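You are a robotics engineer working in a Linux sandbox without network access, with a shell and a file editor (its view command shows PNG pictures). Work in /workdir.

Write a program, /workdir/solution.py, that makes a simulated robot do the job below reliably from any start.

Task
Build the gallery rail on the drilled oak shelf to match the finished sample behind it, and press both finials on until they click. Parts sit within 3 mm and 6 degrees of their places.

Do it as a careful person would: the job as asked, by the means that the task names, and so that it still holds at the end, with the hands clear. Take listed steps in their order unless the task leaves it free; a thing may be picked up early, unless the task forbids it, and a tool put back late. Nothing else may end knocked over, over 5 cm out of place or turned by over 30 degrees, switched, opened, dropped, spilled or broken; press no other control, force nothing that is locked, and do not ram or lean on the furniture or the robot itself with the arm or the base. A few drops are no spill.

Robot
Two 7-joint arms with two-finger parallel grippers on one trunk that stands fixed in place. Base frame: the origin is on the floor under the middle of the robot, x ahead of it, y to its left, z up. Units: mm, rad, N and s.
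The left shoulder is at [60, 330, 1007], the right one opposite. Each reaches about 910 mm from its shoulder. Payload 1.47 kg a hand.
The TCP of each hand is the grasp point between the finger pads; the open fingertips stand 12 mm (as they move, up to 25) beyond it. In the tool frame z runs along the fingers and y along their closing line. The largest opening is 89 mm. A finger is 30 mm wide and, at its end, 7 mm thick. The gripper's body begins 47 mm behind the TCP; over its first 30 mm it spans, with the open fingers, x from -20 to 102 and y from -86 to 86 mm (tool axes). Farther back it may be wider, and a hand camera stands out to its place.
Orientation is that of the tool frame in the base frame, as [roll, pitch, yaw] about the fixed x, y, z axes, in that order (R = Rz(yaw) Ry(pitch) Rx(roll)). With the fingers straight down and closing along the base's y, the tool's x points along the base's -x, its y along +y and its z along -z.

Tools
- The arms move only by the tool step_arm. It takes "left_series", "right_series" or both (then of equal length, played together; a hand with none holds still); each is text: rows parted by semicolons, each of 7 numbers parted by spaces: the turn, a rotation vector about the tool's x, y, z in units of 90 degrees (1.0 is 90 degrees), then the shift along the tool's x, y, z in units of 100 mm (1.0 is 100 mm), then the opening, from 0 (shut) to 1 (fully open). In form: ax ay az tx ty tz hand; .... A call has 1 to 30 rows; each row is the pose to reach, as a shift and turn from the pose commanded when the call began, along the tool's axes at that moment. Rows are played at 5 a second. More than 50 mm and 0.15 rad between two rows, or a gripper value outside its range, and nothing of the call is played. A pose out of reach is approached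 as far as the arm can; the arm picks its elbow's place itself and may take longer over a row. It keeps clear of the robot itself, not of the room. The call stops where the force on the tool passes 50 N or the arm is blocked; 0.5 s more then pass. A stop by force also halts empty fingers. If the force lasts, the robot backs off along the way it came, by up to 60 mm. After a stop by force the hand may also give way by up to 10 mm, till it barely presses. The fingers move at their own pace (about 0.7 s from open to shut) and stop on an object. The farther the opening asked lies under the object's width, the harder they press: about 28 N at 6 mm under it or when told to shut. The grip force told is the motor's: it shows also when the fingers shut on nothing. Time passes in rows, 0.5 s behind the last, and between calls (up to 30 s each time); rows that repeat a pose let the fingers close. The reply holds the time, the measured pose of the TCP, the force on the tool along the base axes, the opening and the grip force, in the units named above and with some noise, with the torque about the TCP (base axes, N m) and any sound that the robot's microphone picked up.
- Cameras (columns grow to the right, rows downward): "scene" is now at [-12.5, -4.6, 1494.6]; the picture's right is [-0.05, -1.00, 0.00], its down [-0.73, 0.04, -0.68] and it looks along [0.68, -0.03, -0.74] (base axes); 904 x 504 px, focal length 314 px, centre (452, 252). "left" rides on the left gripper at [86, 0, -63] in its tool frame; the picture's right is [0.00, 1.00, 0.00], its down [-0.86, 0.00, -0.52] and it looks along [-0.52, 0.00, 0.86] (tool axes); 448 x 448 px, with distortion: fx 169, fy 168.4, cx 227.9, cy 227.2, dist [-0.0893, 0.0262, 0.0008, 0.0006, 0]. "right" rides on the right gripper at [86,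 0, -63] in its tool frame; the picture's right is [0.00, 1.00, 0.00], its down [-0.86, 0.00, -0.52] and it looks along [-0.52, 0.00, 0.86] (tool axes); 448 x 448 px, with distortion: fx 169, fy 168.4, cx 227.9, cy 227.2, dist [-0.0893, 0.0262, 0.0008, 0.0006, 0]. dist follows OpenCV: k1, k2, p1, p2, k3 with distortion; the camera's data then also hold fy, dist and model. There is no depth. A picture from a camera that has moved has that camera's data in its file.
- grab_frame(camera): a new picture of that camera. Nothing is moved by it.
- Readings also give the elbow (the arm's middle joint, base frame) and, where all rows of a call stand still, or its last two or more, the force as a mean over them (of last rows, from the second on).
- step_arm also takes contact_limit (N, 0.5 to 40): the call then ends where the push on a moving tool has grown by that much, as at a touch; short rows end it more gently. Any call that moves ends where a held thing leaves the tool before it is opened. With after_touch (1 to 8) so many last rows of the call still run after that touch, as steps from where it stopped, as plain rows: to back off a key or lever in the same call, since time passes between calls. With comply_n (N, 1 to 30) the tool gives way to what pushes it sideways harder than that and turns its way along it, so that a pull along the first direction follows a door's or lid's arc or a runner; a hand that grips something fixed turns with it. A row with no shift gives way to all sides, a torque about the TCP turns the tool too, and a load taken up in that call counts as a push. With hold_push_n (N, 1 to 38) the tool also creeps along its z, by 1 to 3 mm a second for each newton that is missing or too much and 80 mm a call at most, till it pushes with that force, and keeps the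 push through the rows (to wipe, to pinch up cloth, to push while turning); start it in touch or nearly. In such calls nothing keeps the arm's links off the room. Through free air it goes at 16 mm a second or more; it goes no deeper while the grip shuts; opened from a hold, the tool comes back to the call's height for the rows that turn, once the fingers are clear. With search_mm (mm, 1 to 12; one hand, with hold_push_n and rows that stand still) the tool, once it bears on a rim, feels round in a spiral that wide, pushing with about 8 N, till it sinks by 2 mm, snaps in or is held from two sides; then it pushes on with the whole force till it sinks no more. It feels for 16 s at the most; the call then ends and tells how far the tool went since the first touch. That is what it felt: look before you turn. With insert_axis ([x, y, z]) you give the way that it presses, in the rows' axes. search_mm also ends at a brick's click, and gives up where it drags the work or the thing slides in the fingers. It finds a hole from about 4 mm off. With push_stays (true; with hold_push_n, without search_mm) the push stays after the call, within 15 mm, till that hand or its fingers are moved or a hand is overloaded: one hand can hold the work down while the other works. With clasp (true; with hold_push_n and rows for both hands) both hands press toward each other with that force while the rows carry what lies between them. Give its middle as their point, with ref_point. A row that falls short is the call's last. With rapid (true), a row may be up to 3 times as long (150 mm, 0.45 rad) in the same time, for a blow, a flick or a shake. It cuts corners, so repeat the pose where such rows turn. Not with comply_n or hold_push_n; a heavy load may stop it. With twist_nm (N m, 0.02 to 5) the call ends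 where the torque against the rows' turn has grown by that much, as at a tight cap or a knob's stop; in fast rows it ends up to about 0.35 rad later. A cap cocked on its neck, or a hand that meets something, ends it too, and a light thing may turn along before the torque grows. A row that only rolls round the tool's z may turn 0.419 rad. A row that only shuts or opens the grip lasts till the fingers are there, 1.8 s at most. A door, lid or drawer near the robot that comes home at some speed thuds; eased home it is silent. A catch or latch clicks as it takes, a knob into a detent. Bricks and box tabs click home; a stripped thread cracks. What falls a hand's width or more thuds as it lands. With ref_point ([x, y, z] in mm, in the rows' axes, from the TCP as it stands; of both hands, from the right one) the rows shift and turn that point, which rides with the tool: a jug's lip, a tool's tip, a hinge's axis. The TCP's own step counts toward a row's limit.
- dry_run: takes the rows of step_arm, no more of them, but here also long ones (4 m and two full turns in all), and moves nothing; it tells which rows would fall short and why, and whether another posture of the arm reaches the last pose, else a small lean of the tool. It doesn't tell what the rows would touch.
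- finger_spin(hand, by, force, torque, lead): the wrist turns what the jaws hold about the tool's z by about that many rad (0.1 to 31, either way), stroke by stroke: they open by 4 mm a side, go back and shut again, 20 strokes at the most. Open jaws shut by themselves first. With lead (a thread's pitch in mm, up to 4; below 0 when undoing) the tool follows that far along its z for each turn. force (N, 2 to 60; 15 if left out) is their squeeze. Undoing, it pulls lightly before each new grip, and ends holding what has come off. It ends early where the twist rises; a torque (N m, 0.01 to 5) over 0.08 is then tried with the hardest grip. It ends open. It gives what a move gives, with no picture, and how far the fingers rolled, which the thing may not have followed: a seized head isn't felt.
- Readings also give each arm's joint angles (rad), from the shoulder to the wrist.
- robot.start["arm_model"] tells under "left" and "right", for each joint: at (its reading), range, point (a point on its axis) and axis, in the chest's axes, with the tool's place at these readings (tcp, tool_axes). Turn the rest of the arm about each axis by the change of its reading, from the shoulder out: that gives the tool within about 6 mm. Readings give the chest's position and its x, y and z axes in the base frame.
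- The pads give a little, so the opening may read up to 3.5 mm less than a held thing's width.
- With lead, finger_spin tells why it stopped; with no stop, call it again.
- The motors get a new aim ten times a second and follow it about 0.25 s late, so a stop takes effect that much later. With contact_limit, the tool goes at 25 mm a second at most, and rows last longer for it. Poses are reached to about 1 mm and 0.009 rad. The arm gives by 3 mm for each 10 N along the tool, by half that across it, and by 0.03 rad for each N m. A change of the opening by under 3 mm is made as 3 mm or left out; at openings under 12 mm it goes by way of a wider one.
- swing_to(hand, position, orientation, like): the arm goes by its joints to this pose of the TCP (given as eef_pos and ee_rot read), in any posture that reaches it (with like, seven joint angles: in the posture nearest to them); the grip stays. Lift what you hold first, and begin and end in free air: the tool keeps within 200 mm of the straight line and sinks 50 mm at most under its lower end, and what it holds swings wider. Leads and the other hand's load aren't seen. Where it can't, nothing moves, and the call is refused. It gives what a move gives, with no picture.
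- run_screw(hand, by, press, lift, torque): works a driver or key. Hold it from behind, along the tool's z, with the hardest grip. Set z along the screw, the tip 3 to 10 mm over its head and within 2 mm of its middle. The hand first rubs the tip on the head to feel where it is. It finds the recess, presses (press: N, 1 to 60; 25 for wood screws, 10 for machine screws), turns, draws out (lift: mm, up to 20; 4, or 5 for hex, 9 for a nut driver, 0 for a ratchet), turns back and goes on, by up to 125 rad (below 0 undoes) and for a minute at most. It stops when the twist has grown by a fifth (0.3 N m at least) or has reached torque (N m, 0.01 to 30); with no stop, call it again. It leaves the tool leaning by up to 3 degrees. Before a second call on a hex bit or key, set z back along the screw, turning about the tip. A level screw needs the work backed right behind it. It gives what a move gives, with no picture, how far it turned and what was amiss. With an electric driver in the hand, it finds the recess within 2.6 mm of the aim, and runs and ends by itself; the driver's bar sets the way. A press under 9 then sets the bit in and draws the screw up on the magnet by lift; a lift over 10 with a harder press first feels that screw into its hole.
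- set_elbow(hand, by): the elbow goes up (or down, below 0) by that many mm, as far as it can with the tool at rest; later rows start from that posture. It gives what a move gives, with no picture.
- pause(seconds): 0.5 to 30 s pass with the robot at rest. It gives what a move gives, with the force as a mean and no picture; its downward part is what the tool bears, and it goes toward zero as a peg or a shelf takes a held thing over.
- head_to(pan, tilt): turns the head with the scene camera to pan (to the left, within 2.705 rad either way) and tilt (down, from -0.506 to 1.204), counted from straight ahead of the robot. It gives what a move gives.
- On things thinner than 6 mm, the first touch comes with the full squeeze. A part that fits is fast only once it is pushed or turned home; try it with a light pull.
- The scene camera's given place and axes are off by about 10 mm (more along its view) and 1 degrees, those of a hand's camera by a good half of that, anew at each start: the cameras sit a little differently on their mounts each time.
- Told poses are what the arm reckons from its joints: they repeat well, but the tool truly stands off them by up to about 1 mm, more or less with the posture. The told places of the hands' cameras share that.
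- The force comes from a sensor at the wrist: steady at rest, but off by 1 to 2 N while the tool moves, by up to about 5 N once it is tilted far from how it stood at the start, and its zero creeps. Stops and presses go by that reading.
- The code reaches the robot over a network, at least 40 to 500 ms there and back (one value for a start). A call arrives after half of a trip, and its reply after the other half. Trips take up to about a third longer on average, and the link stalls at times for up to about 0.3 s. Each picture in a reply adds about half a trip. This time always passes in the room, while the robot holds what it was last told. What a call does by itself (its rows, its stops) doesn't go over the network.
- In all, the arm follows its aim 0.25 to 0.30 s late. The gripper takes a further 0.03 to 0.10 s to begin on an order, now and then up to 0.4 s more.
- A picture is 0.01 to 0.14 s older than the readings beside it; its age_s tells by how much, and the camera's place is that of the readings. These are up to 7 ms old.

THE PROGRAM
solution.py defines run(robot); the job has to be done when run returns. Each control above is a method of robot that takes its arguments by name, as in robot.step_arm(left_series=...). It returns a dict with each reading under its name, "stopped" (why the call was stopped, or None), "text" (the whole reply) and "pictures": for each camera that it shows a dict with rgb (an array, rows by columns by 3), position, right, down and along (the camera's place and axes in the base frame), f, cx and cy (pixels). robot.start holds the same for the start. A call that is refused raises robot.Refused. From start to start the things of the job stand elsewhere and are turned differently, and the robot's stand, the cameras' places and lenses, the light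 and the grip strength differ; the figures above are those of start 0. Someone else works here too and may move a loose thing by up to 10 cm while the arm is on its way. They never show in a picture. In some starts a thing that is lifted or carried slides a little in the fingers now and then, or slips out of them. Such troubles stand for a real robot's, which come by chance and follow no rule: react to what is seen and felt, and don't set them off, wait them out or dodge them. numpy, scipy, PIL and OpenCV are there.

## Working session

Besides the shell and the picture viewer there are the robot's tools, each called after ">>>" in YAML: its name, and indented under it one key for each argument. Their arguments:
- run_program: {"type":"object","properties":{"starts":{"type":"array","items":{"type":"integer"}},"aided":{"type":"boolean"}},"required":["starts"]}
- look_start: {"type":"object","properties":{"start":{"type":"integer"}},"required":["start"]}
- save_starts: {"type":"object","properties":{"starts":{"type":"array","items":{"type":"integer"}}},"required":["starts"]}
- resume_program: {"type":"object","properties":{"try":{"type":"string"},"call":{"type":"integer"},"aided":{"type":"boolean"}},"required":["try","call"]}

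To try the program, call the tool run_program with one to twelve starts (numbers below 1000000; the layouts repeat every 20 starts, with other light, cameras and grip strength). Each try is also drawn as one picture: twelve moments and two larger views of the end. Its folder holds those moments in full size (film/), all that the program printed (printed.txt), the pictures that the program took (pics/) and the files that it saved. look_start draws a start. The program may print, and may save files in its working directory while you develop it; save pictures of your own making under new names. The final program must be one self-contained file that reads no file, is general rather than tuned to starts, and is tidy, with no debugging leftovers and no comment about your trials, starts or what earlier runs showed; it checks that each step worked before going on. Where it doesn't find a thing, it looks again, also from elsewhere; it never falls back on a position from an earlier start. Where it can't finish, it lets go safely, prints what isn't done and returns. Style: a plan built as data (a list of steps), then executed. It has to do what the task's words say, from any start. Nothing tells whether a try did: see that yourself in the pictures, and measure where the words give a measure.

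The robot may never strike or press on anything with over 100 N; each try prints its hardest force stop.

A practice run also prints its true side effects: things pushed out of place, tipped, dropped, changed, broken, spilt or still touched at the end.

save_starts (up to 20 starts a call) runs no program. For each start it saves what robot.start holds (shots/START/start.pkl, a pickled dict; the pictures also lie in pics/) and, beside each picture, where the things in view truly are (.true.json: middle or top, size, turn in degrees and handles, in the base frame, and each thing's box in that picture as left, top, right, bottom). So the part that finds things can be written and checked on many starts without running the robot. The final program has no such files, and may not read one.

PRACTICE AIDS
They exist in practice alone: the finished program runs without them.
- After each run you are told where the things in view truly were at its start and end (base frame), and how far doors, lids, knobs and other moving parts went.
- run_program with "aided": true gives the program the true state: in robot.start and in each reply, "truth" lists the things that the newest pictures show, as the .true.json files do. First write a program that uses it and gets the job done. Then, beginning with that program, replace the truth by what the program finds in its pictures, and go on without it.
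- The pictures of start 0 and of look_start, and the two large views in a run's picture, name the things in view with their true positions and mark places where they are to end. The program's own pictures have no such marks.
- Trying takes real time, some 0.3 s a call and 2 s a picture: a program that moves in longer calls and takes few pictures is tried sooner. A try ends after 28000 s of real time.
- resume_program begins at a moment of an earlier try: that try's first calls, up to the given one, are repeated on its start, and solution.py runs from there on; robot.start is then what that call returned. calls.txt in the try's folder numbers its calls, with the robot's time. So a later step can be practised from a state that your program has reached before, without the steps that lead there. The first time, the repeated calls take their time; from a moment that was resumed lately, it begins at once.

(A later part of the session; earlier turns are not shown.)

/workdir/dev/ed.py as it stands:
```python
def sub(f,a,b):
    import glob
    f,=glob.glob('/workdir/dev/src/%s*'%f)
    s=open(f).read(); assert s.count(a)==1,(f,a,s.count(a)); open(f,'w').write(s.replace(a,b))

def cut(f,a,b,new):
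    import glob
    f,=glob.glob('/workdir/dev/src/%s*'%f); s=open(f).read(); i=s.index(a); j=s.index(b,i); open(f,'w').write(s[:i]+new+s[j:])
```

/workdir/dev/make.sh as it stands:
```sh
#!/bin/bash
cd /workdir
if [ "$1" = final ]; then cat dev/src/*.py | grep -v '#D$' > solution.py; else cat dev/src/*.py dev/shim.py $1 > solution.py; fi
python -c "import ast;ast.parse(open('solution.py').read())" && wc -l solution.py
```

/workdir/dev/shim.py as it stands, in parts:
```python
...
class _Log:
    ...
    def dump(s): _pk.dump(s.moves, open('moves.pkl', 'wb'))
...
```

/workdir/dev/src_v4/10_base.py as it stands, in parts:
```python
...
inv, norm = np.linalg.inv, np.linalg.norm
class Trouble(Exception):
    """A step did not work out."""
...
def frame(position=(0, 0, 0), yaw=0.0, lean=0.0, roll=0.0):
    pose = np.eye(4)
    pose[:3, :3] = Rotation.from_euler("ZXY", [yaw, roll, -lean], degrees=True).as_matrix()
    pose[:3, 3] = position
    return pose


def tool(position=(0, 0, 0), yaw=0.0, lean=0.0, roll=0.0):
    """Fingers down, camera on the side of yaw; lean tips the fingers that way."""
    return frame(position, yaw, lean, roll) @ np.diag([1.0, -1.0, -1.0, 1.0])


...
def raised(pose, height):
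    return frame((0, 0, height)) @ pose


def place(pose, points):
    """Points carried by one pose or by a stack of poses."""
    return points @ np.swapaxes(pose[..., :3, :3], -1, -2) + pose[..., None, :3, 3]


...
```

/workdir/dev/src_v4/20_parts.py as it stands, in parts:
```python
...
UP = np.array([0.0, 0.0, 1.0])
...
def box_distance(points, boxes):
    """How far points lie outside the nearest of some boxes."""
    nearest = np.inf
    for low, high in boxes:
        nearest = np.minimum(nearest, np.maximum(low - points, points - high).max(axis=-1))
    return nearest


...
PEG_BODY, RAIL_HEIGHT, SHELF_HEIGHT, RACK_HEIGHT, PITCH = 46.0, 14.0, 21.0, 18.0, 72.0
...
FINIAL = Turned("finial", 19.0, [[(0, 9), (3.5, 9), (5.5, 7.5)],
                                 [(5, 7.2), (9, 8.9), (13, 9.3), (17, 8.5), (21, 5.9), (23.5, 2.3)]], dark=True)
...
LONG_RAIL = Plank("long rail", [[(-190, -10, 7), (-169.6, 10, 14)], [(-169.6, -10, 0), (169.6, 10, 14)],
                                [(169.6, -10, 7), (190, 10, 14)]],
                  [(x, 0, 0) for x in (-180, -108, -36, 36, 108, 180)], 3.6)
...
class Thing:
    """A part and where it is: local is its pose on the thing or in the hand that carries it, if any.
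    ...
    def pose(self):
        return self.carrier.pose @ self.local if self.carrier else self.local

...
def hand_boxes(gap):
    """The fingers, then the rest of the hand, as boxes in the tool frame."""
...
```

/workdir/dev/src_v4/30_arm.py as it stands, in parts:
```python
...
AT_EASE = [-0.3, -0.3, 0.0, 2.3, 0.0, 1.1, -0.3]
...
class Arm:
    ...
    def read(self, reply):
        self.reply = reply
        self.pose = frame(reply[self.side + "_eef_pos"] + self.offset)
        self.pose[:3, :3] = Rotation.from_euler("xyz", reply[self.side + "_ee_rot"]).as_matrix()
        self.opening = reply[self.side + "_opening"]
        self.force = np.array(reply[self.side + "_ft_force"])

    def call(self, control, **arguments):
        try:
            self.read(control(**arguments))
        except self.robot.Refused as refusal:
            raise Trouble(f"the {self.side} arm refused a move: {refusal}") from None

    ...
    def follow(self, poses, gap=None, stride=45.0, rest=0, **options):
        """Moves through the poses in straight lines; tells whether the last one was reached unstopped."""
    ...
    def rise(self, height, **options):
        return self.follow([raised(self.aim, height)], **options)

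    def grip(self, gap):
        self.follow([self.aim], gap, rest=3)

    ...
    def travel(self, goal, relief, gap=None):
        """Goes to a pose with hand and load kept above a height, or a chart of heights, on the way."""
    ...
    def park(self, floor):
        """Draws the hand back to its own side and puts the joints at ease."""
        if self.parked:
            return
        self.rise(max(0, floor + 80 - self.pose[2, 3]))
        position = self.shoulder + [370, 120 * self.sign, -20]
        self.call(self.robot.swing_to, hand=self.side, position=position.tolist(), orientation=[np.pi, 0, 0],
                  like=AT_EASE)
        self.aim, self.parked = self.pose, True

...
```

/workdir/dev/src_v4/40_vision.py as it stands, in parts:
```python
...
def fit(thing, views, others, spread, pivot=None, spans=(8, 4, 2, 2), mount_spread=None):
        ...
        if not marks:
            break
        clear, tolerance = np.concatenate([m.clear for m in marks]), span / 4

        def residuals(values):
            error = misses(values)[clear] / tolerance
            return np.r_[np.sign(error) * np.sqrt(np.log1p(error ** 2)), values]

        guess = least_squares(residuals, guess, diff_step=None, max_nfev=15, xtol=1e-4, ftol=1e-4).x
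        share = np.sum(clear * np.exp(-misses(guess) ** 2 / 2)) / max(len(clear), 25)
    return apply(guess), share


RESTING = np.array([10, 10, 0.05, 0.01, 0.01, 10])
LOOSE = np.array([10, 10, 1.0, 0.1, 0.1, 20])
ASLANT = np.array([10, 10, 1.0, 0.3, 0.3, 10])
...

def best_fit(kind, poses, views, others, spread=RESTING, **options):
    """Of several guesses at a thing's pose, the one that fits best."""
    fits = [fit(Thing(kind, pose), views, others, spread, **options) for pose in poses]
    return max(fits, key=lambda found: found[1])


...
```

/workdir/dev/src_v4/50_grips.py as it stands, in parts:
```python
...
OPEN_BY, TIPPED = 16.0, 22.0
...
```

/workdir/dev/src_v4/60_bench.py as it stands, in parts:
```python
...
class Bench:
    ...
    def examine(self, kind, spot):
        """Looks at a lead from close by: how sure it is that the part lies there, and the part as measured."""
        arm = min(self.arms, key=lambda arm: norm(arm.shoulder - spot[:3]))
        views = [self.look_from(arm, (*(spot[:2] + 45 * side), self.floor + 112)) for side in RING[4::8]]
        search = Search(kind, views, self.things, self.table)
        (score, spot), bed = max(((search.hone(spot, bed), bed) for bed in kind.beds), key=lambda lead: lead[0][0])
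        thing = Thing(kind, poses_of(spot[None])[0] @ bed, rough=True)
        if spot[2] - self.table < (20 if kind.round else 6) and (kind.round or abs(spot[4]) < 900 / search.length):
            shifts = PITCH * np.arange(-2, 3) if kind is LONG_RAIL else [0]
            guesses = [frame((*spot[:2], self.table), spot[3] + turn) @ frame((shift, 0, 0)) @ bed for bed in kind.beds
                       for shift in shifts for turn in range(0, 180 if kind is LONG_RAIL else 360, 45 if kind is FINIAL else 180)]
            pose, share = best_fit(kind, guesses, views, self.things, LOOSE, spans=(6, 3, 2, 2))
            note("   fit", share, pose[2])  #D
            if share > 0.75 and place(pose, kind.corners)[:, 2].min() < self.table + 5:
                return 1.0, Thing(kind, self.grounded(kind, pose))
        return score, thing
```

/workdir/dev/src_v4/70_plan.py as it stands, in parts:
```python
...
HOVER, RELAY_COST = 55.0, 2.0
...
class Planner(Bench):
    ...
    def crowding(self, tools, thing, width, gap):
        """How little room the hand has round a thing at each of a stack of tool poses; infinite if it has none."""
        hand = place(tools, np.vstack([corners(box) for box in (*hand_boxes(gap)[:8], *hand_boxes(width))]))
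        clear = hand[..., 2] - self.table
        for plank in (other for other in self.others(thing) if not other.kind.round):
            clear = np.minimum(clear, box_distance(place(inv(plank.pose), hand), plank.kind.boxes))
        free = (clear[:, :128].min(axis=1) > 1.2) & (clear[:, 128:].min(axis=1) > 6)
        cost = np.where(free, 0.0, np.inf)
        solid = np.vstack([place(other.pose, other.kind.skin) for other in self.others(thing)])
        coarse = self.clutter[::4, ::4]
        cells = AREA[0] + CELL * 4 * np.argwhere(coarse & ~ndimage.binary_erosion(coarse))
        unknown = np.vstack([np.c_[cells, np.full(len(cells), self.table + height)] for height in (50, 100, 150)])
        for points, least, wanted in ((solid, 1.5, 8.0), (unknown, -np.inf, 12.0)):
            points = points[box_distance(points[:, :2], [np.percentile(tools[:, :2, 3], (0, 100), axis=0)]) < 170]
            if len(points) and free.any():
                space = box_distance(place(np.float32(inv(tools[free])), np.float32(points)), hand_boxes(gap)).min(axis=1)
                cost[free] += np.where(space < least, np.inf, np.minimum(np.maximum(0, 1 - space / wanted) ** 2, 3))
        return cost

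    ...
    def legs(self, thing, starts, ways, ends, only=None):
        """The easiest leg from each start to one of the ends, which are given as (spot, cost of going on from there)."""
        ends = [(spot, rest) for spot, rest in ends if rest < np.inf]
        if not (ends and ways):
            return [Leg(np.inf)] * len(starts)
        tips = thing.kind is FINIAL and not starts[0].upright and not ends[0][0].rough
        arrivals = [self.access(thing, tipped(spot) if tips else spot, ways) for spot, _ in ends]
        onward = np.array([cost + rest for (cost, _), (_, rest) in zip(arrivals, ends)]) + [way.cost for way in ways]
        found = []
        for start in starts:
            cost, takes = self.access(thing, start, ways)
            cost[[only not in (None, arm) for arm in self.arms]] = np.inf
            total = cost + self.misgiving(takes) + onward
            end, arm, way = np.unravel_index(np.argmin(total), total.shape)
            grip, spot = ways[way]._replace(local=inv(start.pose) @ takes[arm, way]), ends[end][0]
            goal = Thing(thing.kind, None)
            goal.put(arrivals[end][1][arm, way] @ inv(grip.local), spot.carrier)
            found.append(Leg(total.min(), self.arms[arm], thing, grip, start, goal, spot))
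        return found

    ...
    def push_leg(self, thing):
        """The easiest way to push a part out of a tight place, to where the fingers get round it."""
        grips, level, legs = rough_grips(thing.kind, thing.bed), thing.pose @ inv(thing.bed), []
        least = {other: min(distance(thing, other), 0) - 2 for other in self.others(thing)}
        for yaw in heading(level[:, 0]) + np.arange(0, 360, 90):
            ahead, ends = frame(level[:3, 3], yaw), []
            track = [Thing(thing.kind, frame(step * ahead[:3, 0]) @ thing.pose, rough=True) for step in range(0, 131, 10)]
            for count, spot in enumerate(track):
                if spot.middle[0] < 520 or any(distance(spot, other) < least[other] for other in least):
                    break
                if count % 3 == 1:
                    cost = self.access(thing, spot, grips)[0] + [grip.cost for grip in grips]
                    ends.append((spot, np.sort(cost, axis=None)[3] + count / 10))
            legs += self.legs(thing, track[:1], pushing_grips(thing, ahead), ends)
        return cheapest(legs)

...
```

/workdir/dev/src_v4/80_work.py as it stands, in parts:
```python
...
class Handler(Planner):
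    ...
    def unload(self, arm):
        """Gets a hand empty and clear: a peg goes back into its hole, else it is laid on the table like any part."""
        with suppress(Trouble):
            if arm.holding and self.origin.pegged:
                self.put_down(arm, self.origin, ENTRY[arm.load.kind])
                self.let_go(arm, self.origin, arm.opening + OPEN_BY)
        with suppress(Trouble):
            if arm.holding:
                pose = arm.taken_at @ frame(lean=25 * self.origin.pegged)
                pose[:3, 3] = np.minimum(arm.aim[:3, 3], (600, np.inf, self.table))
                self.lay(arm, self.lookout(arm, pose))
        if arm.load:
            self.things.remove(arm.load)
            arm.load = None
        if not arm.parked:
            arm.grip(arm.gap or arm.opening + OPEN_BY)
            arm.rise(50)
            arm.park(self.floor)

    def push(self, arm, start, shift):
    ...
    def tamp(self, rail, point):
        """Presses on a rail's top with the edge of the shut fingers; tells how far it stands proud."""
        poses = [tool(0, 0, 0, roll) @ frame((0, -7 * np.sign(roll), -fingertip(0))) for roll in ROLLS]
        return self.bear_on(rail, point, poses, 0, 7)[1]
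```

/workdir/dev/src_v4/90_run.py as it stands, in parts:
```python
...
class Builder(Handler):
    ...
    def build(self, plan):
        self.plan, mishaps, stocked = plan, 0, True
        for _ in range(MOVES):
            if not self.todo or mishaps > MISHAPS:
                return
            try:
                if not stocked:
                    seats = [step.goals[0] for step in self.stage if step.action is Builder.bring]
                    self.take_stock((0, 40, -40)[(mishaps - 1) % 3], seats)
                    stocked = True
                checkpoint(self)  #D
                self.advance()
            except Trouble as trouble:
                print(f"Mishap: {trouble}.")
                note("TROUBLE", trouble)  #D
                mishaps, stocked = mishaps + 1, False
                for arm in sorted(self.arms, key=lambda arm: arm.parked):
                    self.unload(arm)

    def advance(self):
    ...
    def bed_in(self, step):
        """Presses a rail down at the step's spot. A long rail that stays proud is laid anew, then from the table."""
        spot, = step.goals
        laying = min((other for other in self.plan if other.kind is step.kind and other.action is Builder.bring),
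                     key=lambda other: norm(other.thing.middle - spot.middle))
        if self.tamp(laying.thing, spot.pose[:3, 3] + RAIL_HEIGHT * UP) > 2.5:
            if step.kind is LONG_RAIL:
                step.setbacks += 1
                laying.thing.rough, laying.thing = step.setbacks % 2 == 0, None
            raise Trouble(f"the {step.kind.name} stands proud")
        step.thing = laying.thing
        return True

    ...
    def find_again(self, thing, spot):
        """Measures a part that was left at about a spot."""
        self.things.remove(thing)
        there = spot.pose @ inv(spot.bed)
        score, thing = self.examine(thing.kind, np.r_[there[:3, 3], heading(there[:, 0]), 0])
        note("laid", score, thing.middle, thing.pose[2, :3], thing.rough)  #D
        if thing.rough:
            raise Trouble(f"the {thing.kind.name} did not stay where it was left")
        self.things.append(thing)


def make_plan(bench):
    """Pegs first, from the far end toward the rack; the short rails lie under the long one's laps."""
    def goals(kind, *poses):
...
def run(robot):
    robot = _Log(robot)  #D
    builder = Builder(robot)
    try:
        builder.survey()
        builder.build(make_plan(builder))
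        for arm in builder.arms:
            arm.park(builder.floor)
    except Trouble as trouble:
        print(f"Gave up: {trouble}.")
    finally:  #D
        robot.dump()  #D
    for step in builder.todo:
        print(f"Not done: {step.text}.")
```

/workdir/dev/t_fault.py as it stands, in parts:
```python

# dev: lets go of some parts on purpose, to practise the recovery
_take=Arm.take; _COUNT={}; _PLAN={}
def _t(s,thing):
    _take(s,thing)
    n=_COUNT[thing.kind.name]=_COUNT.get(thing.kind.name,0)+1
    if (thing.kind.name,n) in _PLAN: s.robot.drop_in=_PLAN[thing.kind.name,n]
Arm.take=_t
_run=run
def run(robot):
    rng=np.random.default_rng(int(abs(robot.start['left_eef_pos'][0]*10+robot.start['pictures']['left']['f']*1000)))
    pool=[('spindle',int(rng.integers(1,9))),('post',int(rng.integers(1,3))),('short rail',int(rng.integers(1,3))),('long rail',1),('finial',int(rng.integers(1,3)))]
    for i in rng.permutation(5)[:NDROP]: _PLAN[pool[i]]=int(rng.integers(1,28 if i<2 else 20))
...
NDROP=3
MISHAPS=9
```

```bash
cd /workdir; grep -h "\] press \[" runs/028*/log.txt | tail -4; python - <<'E'
import glob,re,numpy as np
for f in sorted(glob.glob('/workdir/runs/02[2-8]*/log.txt')):
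    L=open(f).read().split('\n'); prev=None; out=[]
    for l in L:
        if '] press [' in l:
            v=[np.array(x.split(),float) for x in re.findall(r'\[([-\d. e]+)\]',l)]; op=float(l.split()[-1])
            if len(v)!=4: continue
            if prev is not None and v[1][2]>prev[1][2] and prev[4]<4: out.append(prev[2][2])
            prev=v+[op]
    if prev is not None and prev[4]<4: out.append(prev[2][2])
    print(f[14:26],np.round(out,1))
E
```

```text
[c664 v19 t1253] press [ 80.   0. -20.] [-0.31 -0.03 -0.  ] [ 0.11  0.09 -0.39] [-0.2  0.1  0.1] 0.00
[c665 v19 t1254] press [ 80.   0. -20.] [-0.36 -0.07 -3.  ] [ 0.11  0.29 -1.59] [-0.2  0.2  2.7] 0.00
[c666 v19 t1255] press [ 80.   0. -20.] [-1.18 -0.47 -6.  ] [ 0.01  0.09 -1.59] [-0.3  0.4  5.2] 0.00
[c667 v19 t1257] press [ 80.   0. -20.] [-1.96 -0.77 -9.  ] [-0.09  0.09 -1.69] [ 0.3 -0.1  7.6] 0.00
022_start0/l []
022_start100 []
022_start14/ []
022_start7/l []
023_start41/ []
023_start42/ []
023_start43/ []
023_start47/ []
023_start48/ []
023_start50/ []
023_start54/ []
023_start55/ []
024_start61/ []
024_start63/ [ 3.5 -1.6 -1.6 -0.9 -0.5 -0.5]
024_start65/ []
024_start68/ []
024_start70/ [-1.8 -2.2 -0.6 -1. ]
024_start71/ [-0.4 -1.1 -0.6 -1.6]
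024_start74/ [-2.5 -2.6 -1.3 -1.8  0.  -0.1]
024_start94/ []
025_start61/ [-0.2 -1.  -0.4 -1.8 -1.8]
027_start61/ [12.   5.9 12.1  6.1  6.   5.9  5.9  6.  12.3  5.9  6.1]
028_start61/ [ 0.  -1.2 -0.1 -1.7]
```

```bash
cd /workdir; grep -n "best_fit(" dev/src/* | cut -c1-170; python - <<'E'
exec(open('dev/ed.py').read())
sub('40','RESTING = np.array([10, 10, 0.05, 0.01, 0.01, 10])\n','')
sub('40','others, spread=RESTING, **options','others, spread, **options')
sub('40','guess, diff_step=None, max_nfev','guess, max_nfev')
sub('60','''            guesses = [frame((*spot[:2], self.table), spot[3] + turn) @ frame((shift, 0, 0)) @ bed for bed in kind.beds
                       for shift in shifts for turn in range(0, 180 if kind is LONG_RAIL else 360, 45 if kind is FINIAL else 180)]
''','''            turns = [0] if kind is LONG_RAIL else range(0, 360, 45 if kind is FINIAL else 180)
            guesses = [frame((*spot[:2], self.table), spot[3] + turn) @ frame((shift, 0, 0)) @ bed
                       for bed, shift, turn in itertools.product(kind.beds, shifts, turns)]
''')
sub('70','''                space = box_distance(place(np.float32(inv(tools[free])), np.float32(points)), hand_boxes(gap)).min(axis=1)
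''','''                in_tool = place(np.float32(inv(tools[free])), np.float32(points))
                space = box_distance(in_tool, hand_boxes(gap)).min(axis=1)
''')
sub('70','which are given as (spot, cost of going on from there)."""','given as (spot, cost of going on from there)."""')
sub('70','''            track = [Thing(thing.kind, frame(step * ahead[:3, 0]) @ thing.pose, rough=True) for step in range(0, 131, 10)]
''','''            track = [Thing(thing.kind, frame(step * ahead[:3, 0]) @ thing.pose, rough=True)
                     for step in range(0, 131, 10)]
''')
sub('80','''        if thing.rough:
            if not arm.follow([frame((25 if away is UP else HOVER) * away + 3 * UP) @ arm.aim], stride=5, contact_limit=10):
                raise Trouble(f"the {kind.name} is caught")
        else:
            arm.follow([raised(arm.aim, 4), raised(arm.aim, 14)])
''','''        if thing.rough:
            out = (25 if away is UP else HOVER) * away + 3 * UP
            if not arm.follow([frame(out) @ arm.aim], stride=5, contact_limit=10):
                raise Trouble(f"the {kind.name} is caught")
        else:
            arm.follow([raised(arm.aim, 4), raised(arm.aim, 14)])
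''')
sub('80','''                pose[:3, 3] = np.minimum(arm.aim[:3, 3], (600, np.inf, self.table))
''','''                pose[:3, 3] = min(arm.aim[0, 3], 600), arm.aim[1, 3], self.table
''')
sub('80','''        if not arm.parked:
            arm.grip(arm.gap or arm.opening + OPEN_BY)
            arm.rise(50)
            arm.park(self.floor)
''','''        with suppress(Trouble):
            if not arm.parked:
                arm.grip(arm.gap or arm.opening + OPEN_BY)
                arm.rise(50)
                arm.park(self.floor)

    def withdraw(self):
        for arm in sorted(self.arms, key=lambda arm: arm.parked):
            self.unload(arm)
''')
sub('30','''        self.call(self.robot.swing_to, hand=self.side, position=position.tolist(), orientation=[np.pi, 0, 0],
                  like=AT_EASE)
''','''        swing = dict(hand=self.side, position=position.tolist(), orientation=[np.pi, 0, 0], like=AT_EASE)
        try:
            self.call(self.robot.swing_to, **swing)
        except Trouble:
            self.travel(tool(position), floor)
            self.call(self.robot.swing_to, **swing)
''')
sub('90','''                for arm in sorted(self.arms, key=lambda arm: arm.parked):
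                    self.unload(arm)
''','''                self.withdraw()
''')
sub('90','''        if self.tamp(laying.thing, spot.pose[:3, 3] + RAIL_HEIGHT * UP) > 2.5:
''','''        height = self.tamp(laying.thing, spot.pose[:3, 3] + RAIL_HEIGHT * UP)
        if height < -7:
            self.things.remove(laying.thing)
            raise Trouble(f"the {step.kind.name} is not where it was laid")
        if height > 2.5:
''')
cut('90','''        for arm in builder.arms:
            arm.park(builder.floor)
''','''    for step in builder.todo:''','''    except Exception as error:
        print(f"The gallery rail is not finished: {error}.")
        import traceback; traceback.print_exc()  #D
    builder.withdraw()
    robot.dump()  #D
''')
E
echo "RESTING = np.array([10, 10, 0.05, 0.01, 0.01, 10])" >> dev/off.py; tail -22 dev/src/90_run.py; cat dev/ed.py
```

```text
dev/src/40_vision.py:117:def best_fit(kind, poses, views, others, spread=RESTING, **options):
dev/src/60_bench.py:82:            pose, share = best_fit(SHELF, guesses, views[1:], [], np.array([20, 20, 20, 1, 1, 5]), spans=(16, 8, 4, 2))
dev/src/60_bench.py:263:            pose, share = best_fit(kind, guesses, views, self.things, LOOSE, spans=(6, 3, 2, 2))
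dev/src/80_work.py:103:            other, better = best_fit(kind, guesses, [view], others, SLACK, pivot=pads)
    for stage, y in ((5, -180), (7, 180)):
        seat = goals(FINIAL, frame((-62, y, PEG_BODY + RAIL_HEIGHT)))
        plan.append(Step(stage, "set a finial on its post", Builder.bring, seat))
        plan.append(Step(stage + 1, "press a finial home", Builder.press, seat))
    for y in (180, -180):
        plan.append(Step(9, "press a short rail down", Builder.bed_in, goals(SHORT_RAIL, frame((40, y, PEG_BODY)))))
    return plan


def run(robot):
    robot = _Log(robot)  #D
    builder = Builder(robot)
    try:
        builder.survey()
        builder.build(make_plan(builder))
    except Exception as error:
        print(f"The gallery rail is not finished: {error}.")
        import traceback; traceback.print_exc()  #D
    builder.withdraw()
    robot.dump()  #D
    for step in builder.todo:
        print(f"Not done: {step.text}.")
def sub(f,a,b):
    import glob
    f,=glob.glob('/workdir/dev/src/%s*'%f)
    s=open(f).read(); assert s.count(a)==1,(f,a,s.count(a)); open(f,'w').write(s.replace(a,b))

def cut(f,a,b,new):
    import glob
    f,=glob.glob('/workdir/dev/src/%s*'%f); s=open(f).read(); i=s.index(a); j=s.index(b,i); open(f,'w').write(s[:i]+new+s[j:])
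```

```bash
cd /workdir; dev/make.sh dev/t_fault.py
```

```text
1951 solution.py
```

>>> run_program:
  starts: [65,68,94,169,171,172,173,176]
  aided: true

```text
start 65: the program ran to its end; ended at 1445 s after 823 calls; force stops 0; side effects: none; picture: runs/032_start65/film.png
truly, at the start (base frame, mm): drilled oak shelf middle [745.0, -10.0, 751.0], turned -90.0 degrees; turned spindle middle [676.0, 371.0, 781.0], turned -90.0 degrees; turned spindle middle [676.0, 335.0, 781.0], turned -90.0 degrees; turned spindle middle [676.0, 299.0, 781.0], turned -90.0 degrees; turned spindle middle [676.0, 263.0, 781.0], turned -90.0 degrees; turned spindle middle [724.0, 371.0, 781.0], turned -90.0 degrees; turned spindle middle [724.0, 335.0, 781.0], turned -90.0 degrees; turned spindle middle [724.0, 299.0, 781.0], turned -90.0 degrees; turned spindle middle [724.0, 263.0, 781.0], turned -90.0 degrees; dark corner post middle [676.0, 407.0, 788.0], turned -90.0 degrees; short top rail middle [734.0, -303.0, 747.0], turned 95.0 degrees; dark corner post middle [724.0, 407.0, 788.0], turned -90.0 degrees; short top rail middle [762.0, -400.0, 747.0], turned -96.0 degrees; long top rail middle [562.0, 50.0, 747.0], turned -103.0 degrees; dark finial middle [546.0, -184.0, 752.0], turned -93.0 degrees; dark finial middle [568.0, -327.0, 752.0], turned -93.0 degrees
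truly, at the end (base frame, mm): drilled oak shelf middle [745.0, -10.0, 751.0], turned -90.0 degrees; turned spindle middle [683.0, 26.0, 784.0], turned -120.0 degrees; turned spindle middle [683.0, -46.0, 784.0], turned -169.0 degrees; turned spindle middle [683.0, -118.0, 784.0], turned -178.0 degrees; turned spindle middle [805.0, 170.0, 784.0], turned -82.0 degrees; turned spindle middle [683.0, 98.0, 784.0], turned -158.0 degrees; turned spindle middle [745.0, 170.0, 784.0], turned -1.0 degrees; turned spindle middle [745.0, -190.0, 784.0], turned 171.0 degrees; dark corner post middle [683.0, 170.0, 791.0], turned -45.0 degrees; short top rail middle [745.0, 170.0, 814.0], turned -90.0 degrees; dark corner post middle [683.0, -190.0, 791.0], turned -80.0 degrees; short top rail middle [745.0, -190.0, 814.0], turned -90.0 degrees; long top rail middle [683.0, -10.0, 814.0], turned -90.0 degrees; dark finial middle [683.0, 170.0, 833.0], turned -101.0 degrees; dark finial middle [683.0, -190.0, 833.0], turned -99.0 degrees
{('post', 1): 25, ('short rail', 1): 7, ('spindle', 6): 18}
Mishap: the post slipped out of the fingers.
Mishap: the spindle slipped out of the fingers.
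Mishap: the short rail slipped out of the fingers.
Mishap: the finial is not where it was.

start 68: the program ran to its end; ended at 2487 s after 1231 calls; force stops 0; side effects: none; picture: runs/032_start68/film.png
truly, at the start (base frame, mm): drilled oak shelf middle [745.0, -10.0, 751.0], turned -90.0 degrees; turned spindle middle [676.0, 371.0, 781.0], turned -90.0 degrees; turned spindle middle [676.0, 335.0, 781.0], turned -90.0 degrees; turned spindle middle [676.0, 299.0, 781.0], turned -90.0 degrees; turned spindle middle [676.0, 263.0, 781.0], turned -90.0 degrees; turned spindle middle [724.0, 371.0, 781.0], turned -90.0 degrees; turned spindle middle [724.0, 335.0, 781.0], turned -90.0 degrees; turned spindle middle [724.0, 299.0, 781.0], turned -90.0 degrees; turned spindle middle [724.0, 263.0, 781.0], turned -90.0 degrees; dark corner post middle [676.0, 407.0, 788.0], turned -90.0 degrees; short top rail middle [716.0, -287.0, 747.0], turned -95.0 degrees; dark corner post middle [724.0, 407.0, 788.0], turned -90.0 degrees; short top rail middle [738.0, -386.0, 747.0], turned -104.0 degrees; long top rail middle [579.0, -50.0, 747.0], turned -94.0 degrees; dark finial middle [607.0, -307.0, 752.0], turned -98.0 degrees; dark finial middle [530.0, -323.0, 752.0], turned -58.0 degrees
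truly, at the end (base frame, mm): drilled oak shelf middle [745.0, -10.0, 751.0], turned -90.0 degrees; turned spindle middle [683.0, 26.0, 784.0], turned -120.0 degrees; turned spindle middle [683.0, -46.0, 784.0], turned -166.0 degrees; turned spindle middle [683.0, -118.0, 784.0], turned -176.0 degrees; turned spindle middle [745.0, 170.0, 784.0], turned -100.0 degrees; turned spindle middle [805.0, 170.0, 784.0], turned -149.0 degrees; turned spindle middle [683.0, 98.0, 784.0], turned -159.0 degrees; dark corner post middle [683.0, 170.0, 791.0], turned -110.0 degrees; short top rail middle [745.0, 170.0, 814.0], turned -90.0 degrees; dark corner post middle [683.0, -190.0, 791.0], turned -2.0 degrees; short top rail middle [745.0, -190.0, 814.0], turned -90.0 degrees; long top rail middle [683.0, -10.0, 814.0], turned -90.0 degrees; dark finial middle [683.0, 170.0, 833.0], turned 158.0 degrees; dark finial middle [683.0, -190.0, 833.0], turned -79.0 degrees
{('short rail', 1): 1, ('finial', 1): 19, ('post', 1): 27}
Mishap: the spindle slipped out of the fingers.
Mishap: the post slipped out of the fingers.
Mishap: the post slipped out of the fingers.
Mishap: the short rail slipped out of the fingers.
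Mishap: the short rail is not where it was.
Mishap: the finial slipped out of the fingers.
Mishap: the fingers did not get hold of the finial.

start 94: the program ran to its end; ended at 1977 s after 1157 calls; force stops 0; side effects: none; picture: runs/032_start94/film.png
truly, at the start (base frame, mm): drilled oak shelf middle [767.0, 3.0, 751.0], turned 100.0 degrees; turned spindle middle [676.0, 371.0, 781.0], turned -90.0 degrees; turned spindle middle [676.0, 335.0, 781.0], turned -90.0 degrees; turned spindle middle [676.0, 299.0, 781.0], turned -90.0 degrees; turned spindle middle [676.0, 263.0, 781.0], turned -90.0 degrees; turned spindle middle [724.0, 371.0, 781.0], turned -90.0 degrees; turned spindle middle [724.0, 335.0, 781.0], turned -90.0 degrees; turned spindle middle [724.0, 299.0, 781.0], turned -90.0 degrees; turned spindle middle [724.0, 263.0, 781.0], turned -90.0 degrees; dark corner post middle [676.0, 407.0, 788.0], turned -90.0 degrees; short top rail middle [749.0, -309.0, 747.0], turned -92.0 degrees; dark corner post middle [724.0, 407.0, 788.0], turned -90.0 degrees; short top rail middle [725.0, -376.0, 747.0], turned -91.0 degrees; long top rail middle [564.0, -8.0, 747.0], turned -98.0 degrees; dark finial middle [595.0, -256.0, 752.0], turned -71.0 degrees; dark finial middle [580.0, -339.0, 752.0], turned -121.0 degrees
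truly, at the end (base frame, mm): drilled oak shelf middle [767.0, 3.0, 751.0], turned 100.0 degrees; turned spindle middle [822.0, 50.0, 784.0], turned -68.0 degrees; turned spindle middle [835.0, -21.0, 784.0], turned -168.0 degrees; turned spindle middle [800.0, -174.0, 784.0], turned -157.0 degrees; turned spindle middle [741.0, -185.0, 784.0], turned -100.0 degrees; turned spindle middle [676.0, 170.0, 784.0], turned -63.0 degrees; turned spindle middle [735.0, 180.0, 784.0], turned -52.0 degrees; turned spindle middle [809.0, 120.0, 784.0], turned -69.0 degrees; turned spindle middle [848.0, -92.0, 784.0], turned -158.0 degrees; short top rail middle [735.0, 180.0, 814.0], turned 100.0 degrees; dark corner post middle [861.0, -163.0, 791.0], turned 160.0 degrees; short top rail middle [800.0, -174.0, 814.0], turned 101.0 degrees; long top rail middle [829.0, 14.0, 814.0], turned -80.0 degrees; dark finial middle [861.0, -163.0, 833.0], turned -45.0 degrees; dark finial middle [796.0, 191.0, 833.0], turned -85.0 degrees
{('spindle', 5): 19, ('post', 2): 20, ('finial', 1): 7}
Mishap: the post slipped out of the fingers.
Mishap: the spindle slipped out of the fingers.
Mishap: the post did not stay where it was left.
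Mishap: the short rail slipped out of the fingers.
Mishap: the long rail slipped out of the fingers.
Mishap: the finial slipped out of the fingers.
Mishap: the fingers did not get hold of the finial.
Mishap: a finial did not click.

start 169: the program ran to its end; ended at 1269 s after 781 calls; force stops 0; side effects: none; picture: runs/032_start169/film.png
truly, at the start (base frame, mm): drilled oak shelf middle [745.0, -10.0, 751.0], turned -90.0 degrees; turned spindle middle [676.0, 371.0, 781.0], turned -90.0 degrees; turned spindle middle [676.0, 335.0, 781.0], turned -90.0 degrees; turned spindle middle [676.0, 299.0, 781.0], turned -90.0 degrees; turned spindle middle [676.0, 263.0, 781.0], turned -90.0 degrees; turned spindle middle [724.0, 371.0, 781.0], turned -90.0 degrees; turned spindle middle [724.0, 335.0, 781.0], turned -90.0 degrees; turned spindle middle [724.0, 299.0, 781.0], turned -90.0 degrees; turned spindle middle [724.0, 263.0, 781.0], turned -90.0 degrees; dark corner post middle [676.0, 407.0, 788.0], turned -90.0 degrees; short top rail middle [767.0, -294.0, 747.0], turned -86.0 degrees; dark corner post middle [724.0, 407.0, 788.0], turned -90.0 degrees; short top rail middle [696.0, -412.0, 747.0], turned -53.0 degrees; long top rail middle [605.0, -53.0, 747.0], turned -81.0 degrees; dark finial middle [571.0, -299.0, 752.0], turned -57.0 degrees; dark finial middle [527.0, -287.0, 752.0], turned -85.0 degrees
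truly, at the end (base frame, mm): drilled oak shelf middle [745.0, -10.0, 751.0], turned -90.0 degrees; turned spindle middle [683.0, 26.0, 784.0], turned -120.0 degrees; turned spindle middle [683.0, -46.0, 784.0], turned -169.0 degrees; turned spindle middle [683.0, -118.0, 784.0], turned -179.0 degrees; turned spindle middle [745.0, 170.0, 784.0], turned -164.0 degrees; turned spindle middle [805.0, 170.0, 784.0], turned -150.0 degrees; turned spindle middle [683.0, 98.0, 784.0], turned -159.0 degrees; dark corner post middle [683.0, -190.0, 791.0], turned -75.0 degrees; short top rail middle [745.0, -190.0, 814.0], turned -90.0 degrees; dark corner post middle [683.0, 170.0, 791.0], turned 113.0 degrees; short top rail middle [745.0, 170.0, 814.0], turned -90.0 degrees; long top rail middle [683.0, -10.0, 814.0], turned -90.0 degrees; dark finial middle [683.0, -190.0, 833.0], turned 74.0 degrees; dark finial middle [683.0, 170.0, 833.0], turned -60.0 degrees
{('finial', 1): 9, ('long rail', 1): 16, ('post', 2): 22}
Mishap: the post slipped out of the fingers.
Mishap: the long rail slipped out of the fingers.
Mishap: the finial slipped out of the fingers.
Mishap: the fingers did not get hold of the finial.

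start 171: the program ran to its end; ended at 1300 s after 784 calls; force stops 0; side effects: none; picture: runs/032_start171/film.png
truly, at the start (base frame, mm): drilled oak shelf middle [745.0, -10.0, 751.0], turned -90.0 degrees; turned spindle middle [676.0, 371.0, 781.0], turned -90.0 degrees; turned spindle middle [676.0, 335.0, 781.0], turned -90.0 degrees; turned spindle middle [676.0, 299.0, 781.0], turned -90.0 degrees; turned spindle middle [676.0, 263.0, 781.0], turned -90.0 degrees; turned spindle middle [724.0, 371.0, 781.0], turned -90.0 degrees; turned spindle middle [724.0, 335.0, 781.0], turned -90.0 degrees; turned spindle middle [724.0, 299.0, 781.0], turned -90.0 degrees; turned spindle middle [724.0, 263.0, 781.0], turned -90.0 degrees; dark corner post middle [676.0, 407.0, 788.0], turned -90.0 degrees; short top rail middle [698.0, -268.0, 747.0], turned -99.0 degrees; dark corner post middle [724.0, 407.0, 788.0], turned -90.0 degrees; short top rail middle [760.0, -395.0, 747.0], turned -104.0 degrees; long top rail middle [554.0, -18.0, 747.0], turned -86.0 degrees; dark finial middle [560.0, -272.0, 752.0], turned -64.0 degrees; dark finial middle [654.0, -387.0, 749.0], turned -135.0 degrees
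truly, at the end (base frame, mm): drilled oak shelf middle [745.0, -10.0, 751.0], turned -90.0 degrees; turned spindle middle [683.0, 26.0, 784.0], turned -120.0 degrees; turned spindle middle [683.0, -46.0, 784.0], turned -169.0 degrees; turned spindle middle [683.0, -118.0, 784.0], turned -178.0 degrees; turned spindle middle [745.0, 170.0, 784.0], turned -160.0 degrees; turned spindle middle [805.0, 170.0, 784.0], turned -149.0 degrees; turned spindle middle [683.0, 98.0, 784.0], turned -159.0 degrees; dark corner post middle [683.0, -190.0, 791.0], turned -79.0 degrees; short top rail middle [745.0, 170.0, 814.0], turned -90.0 degrees; dark corner post middle [683.0, 170.0, 791.0], turned -110.0 degrees; short top rail middle [745.0, -190.0, 814.0], turned -90.0 degrees; long top rail middle [683.0, -10.0, 814.0], turned -90.0 degrees; dark finial middle [683.0, -190.0, 833.0], turned -67.0 degrees; dark finial middle [683.0, 170.0, 833.0], turned 44.0 degrees
{('spindle', 2): 10, ('long rail', 1): 9, ('finial', 2): 3}
Mishap: the spindle slipped out of the fingers.
Mishap: the long rail slipped out of the fingers.
Mishap: the finial slipped out of the fingers.

start 172: the program ran to its end; ended at 2044 s after 1095 calls; force stops 0; side effects: none; picture: runs/032_start172/film.png
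truly, at the start (base frame, mm): drilled oak shelf middle [745.0, -60.0, 751.0], turned -90.0 degrees; turned spindle middle [676.0, 321.0, 781.0], turned -90.0 degrees; turned spindle middle [676.0, 285.0, 781.0], turned -90.0 degrees; turned spindle middle [676.0, 249.0, 781.0], turned -90.0 degrees; turned spindle middle [676.0, 213.0, 781.0], turned -90.0 degrees; turned spindle middle [724.0, 321.0, 781.0], turned -90.0 degrees; turned spindle middle [724.0, 285.0, 781.0], turned -90.0 degrees; turned spindle middle [724.0, 249.0, 781.0], turned -90.0 degrees; turned spindle middle [724.0, 213.0, 781.0], turned -90.0 degrees; dark corner post middle [676.0, 357.0, 788.0], turned -90.0 degrees; short top rail middle [729.0, -355.0, 747.0], turned -89.0 degrees; dark corner post middle [724.0, 357.0, 788.0], turned -90.0 degrees; short top rail middle [744.0, -434.0, 747.0], turned -100.0 degrees; long top rail middle [571.0, 13.0, 747.0], turned -98.0 degrees; dark finial middle [616.0, -241.0, 752.0], turned -77.0 degrees; dark finial middle [574.0, -308.0, 749.0], turned -23.0 degrees
truly, at the end (base frame, mm): drilled oak shelf middle [745.0, -60.0, 751.0], turned -90.0 degrees; turned spindle middle [683.0, -168.0, 784.0], turned -70.0 degrees; turned spindle middle [683.0, -96.0, 784.0], turned -119.0 degrees; turned spindle middle [683.0, 48.0, 784.0], turned -170.0 degrees; turned spindle middle [683.0, -24.0, 784.0], turned -169.0 degrees; turned spindle middle [805.0, 120.0, 784.0], turned -24.0 degrees; turned spindle middle [740.0, 111.0, 769.0], turned 0.0 degrees; dark corner post middle [683.0, -240.0, 791.0], turned -76.0 degrees; short top rail middle [745.0, 120.0, 814.0], turned -90.0 degrees; dark corner post middle [683.0, 120.0, 791.0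], turned -55.0 degrees; short top rail middle [745.0, -240.0, 814.0], turned -90.0 degrees; long top rail middle [683.0, -60.0, 814.0], turned -90.0 degrees; dark finial middle [683.0, -240.0, 833.0], turned -57.0 degrees; dark finial middle [683.0, 120.0, 833.0], turned 100.0 degrees
{('spindle', 6): 10, ('short rail', 2): 15, ('post', 2): 26}
Mishap: the spindle slipped out of the fingers.
Mishap: the spindle slipped out of the fingers.
Mishap: the post slipped out of the fingers.
Mishap: the fingers did not get hold of the spindle.
Mishap: the short rail slipped out of the fingers.
Mishap: the finial slipped out of the fingers.
Mishap: the fingers did not get hold of the finial.
Mishap: the finial did not stay where it was left.

start 173: the program ran to its end; ended at 1412 s after 756 calls; force stops 0; side effects: none; picture: runs/032_start173/film.png
truly, at the start (base frame, mm): drilled oak shelf middle [745.0, 40.0, 751.0], turned -90.0 degrees; turned spindle middle [676.0, 421.0, 781.0], turned -90.0 degrees; turned spindle middle [676.0, 385.0, 781.0], turned -90.0 degrees; turned spindle middle [676.0, 349.0, 781.0], turned -90.0 degrees; turned spindle middle [676.0, 313.0, 781.0], turned -90.0 degrees; turned spindle middle [724.0, 421.0, 781.0], turned -90.0 degrees; turned spindle middle [724.0, 385.0, 781.0], turned -90.0 degrees; turned spindle middle [724.0, 349.0, 781.0], turned -90.0 degrees; turned spindle middle [724.0, 313.0, 781.0], turned -90.0 degrees; dark corner post middle [676.0, 457.0, 788.0], turned -90.0 degrees; short top rail middle [704.0, -258.0, 747.0], turned -97.0 degrees; dark corner post middle [724.0, 457.0, 788.0], turned -90.0 degrees; short top rail middle [709.0, -326.0, 747.0], turned -104.0 degrees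; long top rail middle [572.0, 68.0, 747.0], turned -95.0 degrees; dark finial middle [530.0, -236.0, 752.0], turned -122.0 degrees; dark finial middle [602.0, -252.0, 749.0], turned 62.0 degrees
truly, at the end (base frame, mm): drilled oak shelf middle [745.0, 40.0, 751.0], turned -90.0 degrees; turned spindle middle [745.0, 220.0, 784.0], turned -161.0 degrees; turned spindle middle [805.0, 220.0, 784.0], turned -149.0 degrees; turned spindle middle [683.0, 148.0, 784.0], turned -159.0 degrees; turned spindle middle [683.0, -68.0, 784.0], turned -169.0 degrees; turned spindle middle [683.0, 76.0, 784.0], turned -159.0 degrees; turned spindle middle [683.0, 4.0, 784.0], turned -169.0 degrees; dark corner post middle [683.0, 220.0, 791.0], turned -109.0 degrees; short top rail middle [745.0, -140.0, 814.0], turned -90.0 degrees; dark corner post middle [683.0, -140.0, 791.0], turned -120.0 degrees; short top rail middle [745.0, 220.0, 814.0], turned -90.0 degrees; long top rail middle [683.0, 40.0, 814.0], turned -90.0 degrees; dark finial middle [683.0, -140.0, 833.0], turned -116.0 degrees; dark finial middle [683.0, 220.0, 833.0], turned 117.0 degrees
{('short rail', 2): 2, ('spindle', 3): 24, ('long rail', 1): 13}
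Mishap: the spindle slipped out of the fingers.
Mishap: the short rail slipped out of the fingers.
Mishap: the long rail slipped out of the fingers.

start 176: the program ran to its end; ended at 1275 s after 696 calls; force stops 0; side effects: none; picture: runs/032_start176/film.png
truly, at the start (base frame, mm): drilled oak shelf middle [745.0, -10.0, 751.0], turned -90.0 degrees; turned spindle middle [676.0, 371.0, 781.0], turned -90.0 degrees; turned spindle middle [676.0, 335.0, 781.0], turned -90.0 degrees; turned spindle middle [676.0, 299.0, 781.0], turned -90.0 degrees; turned spindle middle [676.0, 263.0, 781.0], turned -90.0 degrees; turned spindle middle [724.0, 371.0, 781.0], turned -90.0 degrees; turned spindle middle [724.0, 335.0, 781.0], turned -90.0 degrees; turned spindle middle [724.0, 299.0, 781.0], turned -90.0 degrees; turned spindle middle [724.0, 263.0, 781.0], turned -90.0 degrees; dark corner post middle [676.0, 407.0, 788.0], turned -90.0 degrees; short top rail middle [766.0, -270.0, 747.0], turned -94.0 degrees; dark corner post middle [724.0, 407.0, 788.0], turned -90.0 degrees; short top rail middle [710.0, -369.0, 747.0], turned -120.0 degrees; long top rail middle [547.0, 13.0, 747.0], turned -94.0 degrees; dark finial middle [529.0, -223.0, 752.0], turned -102.0 degrees; dark finial middle [597.0, -378.0, 749.0], turned -146.0 degrees
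truly, at the end (base frame, mm): drilled oak shelf middle [745.0, -10.0, 751.0], turned -90.0 degrees; turned spindle middle [683.0, 26.0, 784.0], turned -117.0 degrees; turned spindle middle [683.0, -46.0, 784.0], turned -169.0 degrees; turned spindle middle [683.0, -118.0, 784.0], turned -177.0 degrees; turned spindle middle [745.0, 170.0, 784.0], turned -100.0 degrees; turned spindle middle [805.0, 170.0, 784.0], turned -150.0 degrees; turned spindle middle [683.0, 98.0, 784.0], turned -137.0 degrees; dark corner post middle [683.0, 170.0, 791.0], turned -134.0 degrees; short top rail middle [745.0, -190.0, 814.0], turned -90.0 degrees; dark corner post middle [683.0, -190.0, 791.0], turned -77.0 degrees; short top rail middle [745.0, 170.0, 814.0], turned -90.0 degrees; long top rail middle [683.0, -10.0, 814.0], turned -90.0 degrees; dark finial middle [683.0, -190.0, 833.0], turned -112.0 degrees; dark finial middle [683.0, 170.0, 833.0], turned -14.0 degrees
{('post', 1): 5, ('spindle', 6): 25, ('finial', 2): 7}
Mishap: the post slipped out of the fingers.
Mishap: the spindle slipped out of the fingers.
Mishap: the finial slipped out of the fingers.
```

```bash
cd /workdir; cat dev/lg.sh; grep -n "=====\|TROUBLE\|FOUND\|DEV DROP\|there?" runs/032_start172/log.txt | cut -c1-175 | head -70
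```

```text
#!/bin/bash
# lg.sh dir from to [exclude]
grep -v "refresh \(rack\|shelf\|long\|short\)\|there?\| touch \|flat off\|press \[${4:+\\|$4}" $1/log.txt | awk -v a=$2 -v b=$3 '{c=substr($1,3)+0; if(c>=a&&c<=b)print}' | sed 's/  */ /g' | cut -c1-190
9:[c38 v15 t80] FOUND long rail [571.73  11.94 747.25] None
12:[c46 v18 t96] FOUND short rail [ 729.79 -356.39  747.26] None
15:[c52 v21 t107] FOUND short rail [ 744.62 -435.79  747.25] None
18:[c58 v24 t119] FOUND finial [ 575.21 -309.7   750.3 ] None
21:[c64 v27 t130] FOUND finial [ 616.41 -242.99  752.55] None
22:[c64 v27 t130] ===== stand a spindle 0.57 right [676.96 212.65 781.66] [49.89 27.   -0.01] grip [-7.32 -8.71 55.31] 29.00 -> [ 804.87 -241.42  784.36] [29.88 27.13  0.  ]
32:[c90 v31 t180]    there? spindle [ 805.53 -242.33  761.36] [2.05]
33:[c90 v31 t180] ===== stand a spindle 0.87 right [676.3  247.12 781.65] [50.07 34.   -0.01] grip [ -9.01 -10.73  53.76] 29.00 -> [ 745.48 -242.35  784.22] [-29.97  34.13   0
43:[c115 v35 t228]    there? spindle [ 745.51 -242.04  761.22] [1.83]
44:[c115 v35 t228] ===== stand a post 0.99 left [676.03 355.24 788.63] [-49.86  34.    -0.01] grip [-9.01 10.75 44.8 ] 36.00 -> [ 683.45 -242.08  791.08] [-39.92  34.13   0.  
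54:[c148 v39 t287]    there? post [ 683.16 -241.89  761.08] [1.75]
55:[c148 v39 t287] ===== stand a spindle 0.48 left [676.81 320.12 781.64] [-60.1   27.    -0.01] grip [-5.68  9.84 55.32] 29.00 -> [ 683.18 -169.86  784.08] [-40.05  27.13   0
67:[c176 v43 t340]    there? spindle [ 682.71 -169.51  761.08] [1.83]
68:[c176 v43 t340] ===== stand a spindle 0.12 left [676.51 284.2  781.65] [-0.08 12.   -0.01] grip [-5.21  0.   57.5 ] 29.00 -> [682.74 -97.49 784.09] [-30.06  12.13   0.  ]
94:[c230 v47 t423]    there? spindle [683.06 -97.35 761.09] [1.85]
95:[c230 v47 t423] ===== stand a spindle 0.12 left [724.85 212.02 781.66] [-60.1   12.    -0.01] grip [-2.59  4.5  57.5 ] 29.00 -> [683.23 -25.32 784.1 ] [-30.18  12.13   0.  
99:[c239 v48 t440] TROUBLE the spindle slipped out of the fingers
107:[c263 v57 t480]    there? spindle [683.31 -25.   761.1 ] [0.35 0.38 0.51 0.58 0.71 0.67]
108:[c263 v57 t480]    there? spindle [683.5  47.  761.1] [0.59 0.39 0.43 0.67 0.55 0.62 0.67 0.73]
109:[c263 v57 t480]    there? spindle [683.7  119.   761.11] [0.45 0.32 0.58 0.44 0.69 0.76]
110:[c263 v57 t480]    there? spindle [745.7  118.84 761.25] [0.55 0.22 0.27 0.53 0.39 0.57 0.63]
111:[c263 v57 t480]    there? spindle [805.7  118.67 761.39] [0.55 0.26 0.35 0.58 0.55 0.63 0.65]
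112:[c263 v57 t480]    there? spindle [676.87 211.91 758.66] [0.33 0.49 0.39 0.8 ]
113:[c263 v57 t480]    there? spindle [676.98 247.91 758.65] [0.23 0.53 0.52]
114:[c263 v57 t480]    there? spindle [677.08 283.91 758.65] [0.13 0.51 0.59]
115:[c263 v57 t480]    there? spindle [677.19 319.91 758.64] [0.2  0.42 0.55]
116:[c263 v57 t480]    there? spindle [677.3  355.91 758.63] [0.45 0.34 0.65]
117:[c263 v57 t480]    there? spindle [724.87 211.77 758.66] [0.81 0.55 0.28 0.49 0.37 0.76]
120:[c271 v60 t498] FOUND spindle [661.7  164.31 748.  ] None
121:[c271 v60 t498] ===== stand a spindle 0.13 left [724.97 247.77 781.66] [-60.17  12.    -0.01] grip [-2.59  4.5  57.5 ] 29.00 -> [683.26 -24.97 784.1 ] [-30.16  12.13   0. 
124:[c279 v61 t512]    DEV DROP after row 8
125:[c280 v61 t516] TROUBLE the spindle slipped out of the fingers
134:[c304 v70 t558]    there? spindle [683.39 -25.63 761.1 ] [0.6  0.45 0.66 0.54 0.7  0.92 0.7 ]
135:[c304 v70 t558]    there? spindle [683.29  46.37 761.1 ] [0.57 1.09 2.   1.49 0.7  1.03 0.92]
136:[c304 v70 t558]    there? spindle [683.19 118.37 761.11] [1.   0.42 0.48 0.98 0.64 1.38 1.48]
137:[c304 v70 t558]    there? spindle [745.19 118.46 761.25] [0.24 0.34 0.79 0.56 0.58 0.71]
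138:[c304 v70 t558]    there? spindle [805.19 118.54 761.39] [0.51 0.23 0.29 0.7  0.64 0.59 0.73]
139:[c304 v70 t558]    there? spindle [677.04 211.99 758.66] [0.54 0.38 0.74 0.37 0.86]
140:[c304 v70 t558]    there? spindle [677.1  247.99 758.65] [0.35 0.65 0.51 0.87]
141:[c304 v70 t558]    there? spindle [677.15 283.99 758.65] [0.24 0.63 0.62 0.84]
142:[c304 v70 t558]    there? spindle [677.2  319.99 758.64] [0.29 0.52 0.59]
143:[c304 v70 t558]    there? spindle [677.26 355.99 758.63] [0.34 0.57 0.52]
144:[c304 v70 t558]    there? spindle [725.04 211.92 758.66] [0.43 0.33 0.64 0.36 0.85]
145:[c304 v70 t558]    there? spindle [725.1  247.92 758.66] [0.49 0.22 1.   0.52 0.85]
147:[c312 v73 t577] FOUND spindle [684.23  79.38 768.93] None
148:[c312 v73 t577] ===== clear away 2.60 left [684.23  79.38 768.93] [87.87 -0.    0.  ] grip [-19.58  -0.    23.  ] 31.00 -> [575.   250.   747.73] [-0.  0.  0.]
152:[c330 v77 t616] ===== stand a spindle 0.13 left [725.15 283.93 781.65] [49.91 12.   -0.01] grip [-3.35 -3.99 57.5 ] 29.00 -> [683.35 -25.61 784.1 ] [-29.92  12.13   0.  ]
162:[c354 v81 t659]    there? spindle [683.31 -25.11 761.1 ] [2.]
163:[c354 v81 t659] ===== stand a spindle 0.13 left [725.39 320.04 781.64] [59.83 12.   -0.01] grip [-2.61 -4.52 57.5 ] 29.00 -> [683.39  46.9  784.1 ] [-20.1   12.13   0.  ]
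174:[c382 v85 t707]    there? spindle [683.35  46.88 761.1 ] [1.92]
175:[c382 v85 t707] ===== stand a spindle 1.38 left [575.89 242.53 747.73] [  1.17 -22.    -0.  ] grip [-23.35   0.    41.73] 29.00 -> [805.45 118.71 784.39] [-70.1   68.13   
190:[c414 v89 t764]    there? spindle [805.42 119.27 761.39] [1.44]
191:[c414 v89 t764] ===== stand a post 0.00 left [724.75 356.01 788.64] [-0.18 12.   -0.01] grip [-5.22  0.   48.54] 36.00 -> [683.36 119.26 791.11] [-19.99  12.13   0.  ]
196:[c426 v92 t789]    DEV DROP after row 1
197:[c427 v92 t792] TROUBLE the post slipped out of the fingers
206:[c451 v101 t832]    there? post [683.7  118.65 761.11] [0.47 0.33 0.59 0.4  0.7  0.87]
207:[c451 v101 t832]    there? post [745.7  118.56 761.25] [0.47 0.32 0.31 0.56 0.38 0.6  0.89]
208:[c451 v101 t832]    there? post [676.75 211.67 758.66] [0.27 0.51 0.54]
209:[c451 v101 t832]    there? post [676.81 247.67 758.65] [0.12 0.6  0.63]
210:[c451 v101 t832]    there? post [676.87 283.67 758.65] [0.67 0.14 0.53 0.58]
211:[c451 v101 t832]    there? post [676.93 319.67 758.64] [0.2  0.44 0.62]
212:[c451 v101 t832]    there? post [676.99 355.67 758.63] [0.39 0.44 0.64]
213:[c451 v101 t832]    there? post [724.75 211.59 758.66] [0.48 0.31 0.57 0.39]
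214:[c451 v101 t832]    there? post [724.81 247.59 758.66] [0.45 0.18 0.47 0.46]
215:[c451 v101 t832]    there? post [724.87 283.59 758.65] [0.49 0.09 0.49 0.44]
216:[c451 v101 t832]    there? post [724.93 319.59 758.64] [0.17 0.45 0.49]
217:[c451 v101 t832]    there? post [724.99 355.59 758.64] [0.3  0.43 0.57]
220:[c459 v104 t853] FOUND post [630.75 136.01 751.11] None
221:[c459 v104 t853] ===== stand a post 2.67 left [630.75 136.01 751.11] [-148.07  -14.07    0.  ] grip [-23.13   0.    38.49] 36.00 -> [683.64 118.61 791.11] [29.92 76.13  0.
232:[c488 v108 t910]    there? post [683.13 118.29 761.11] [1.88]
```

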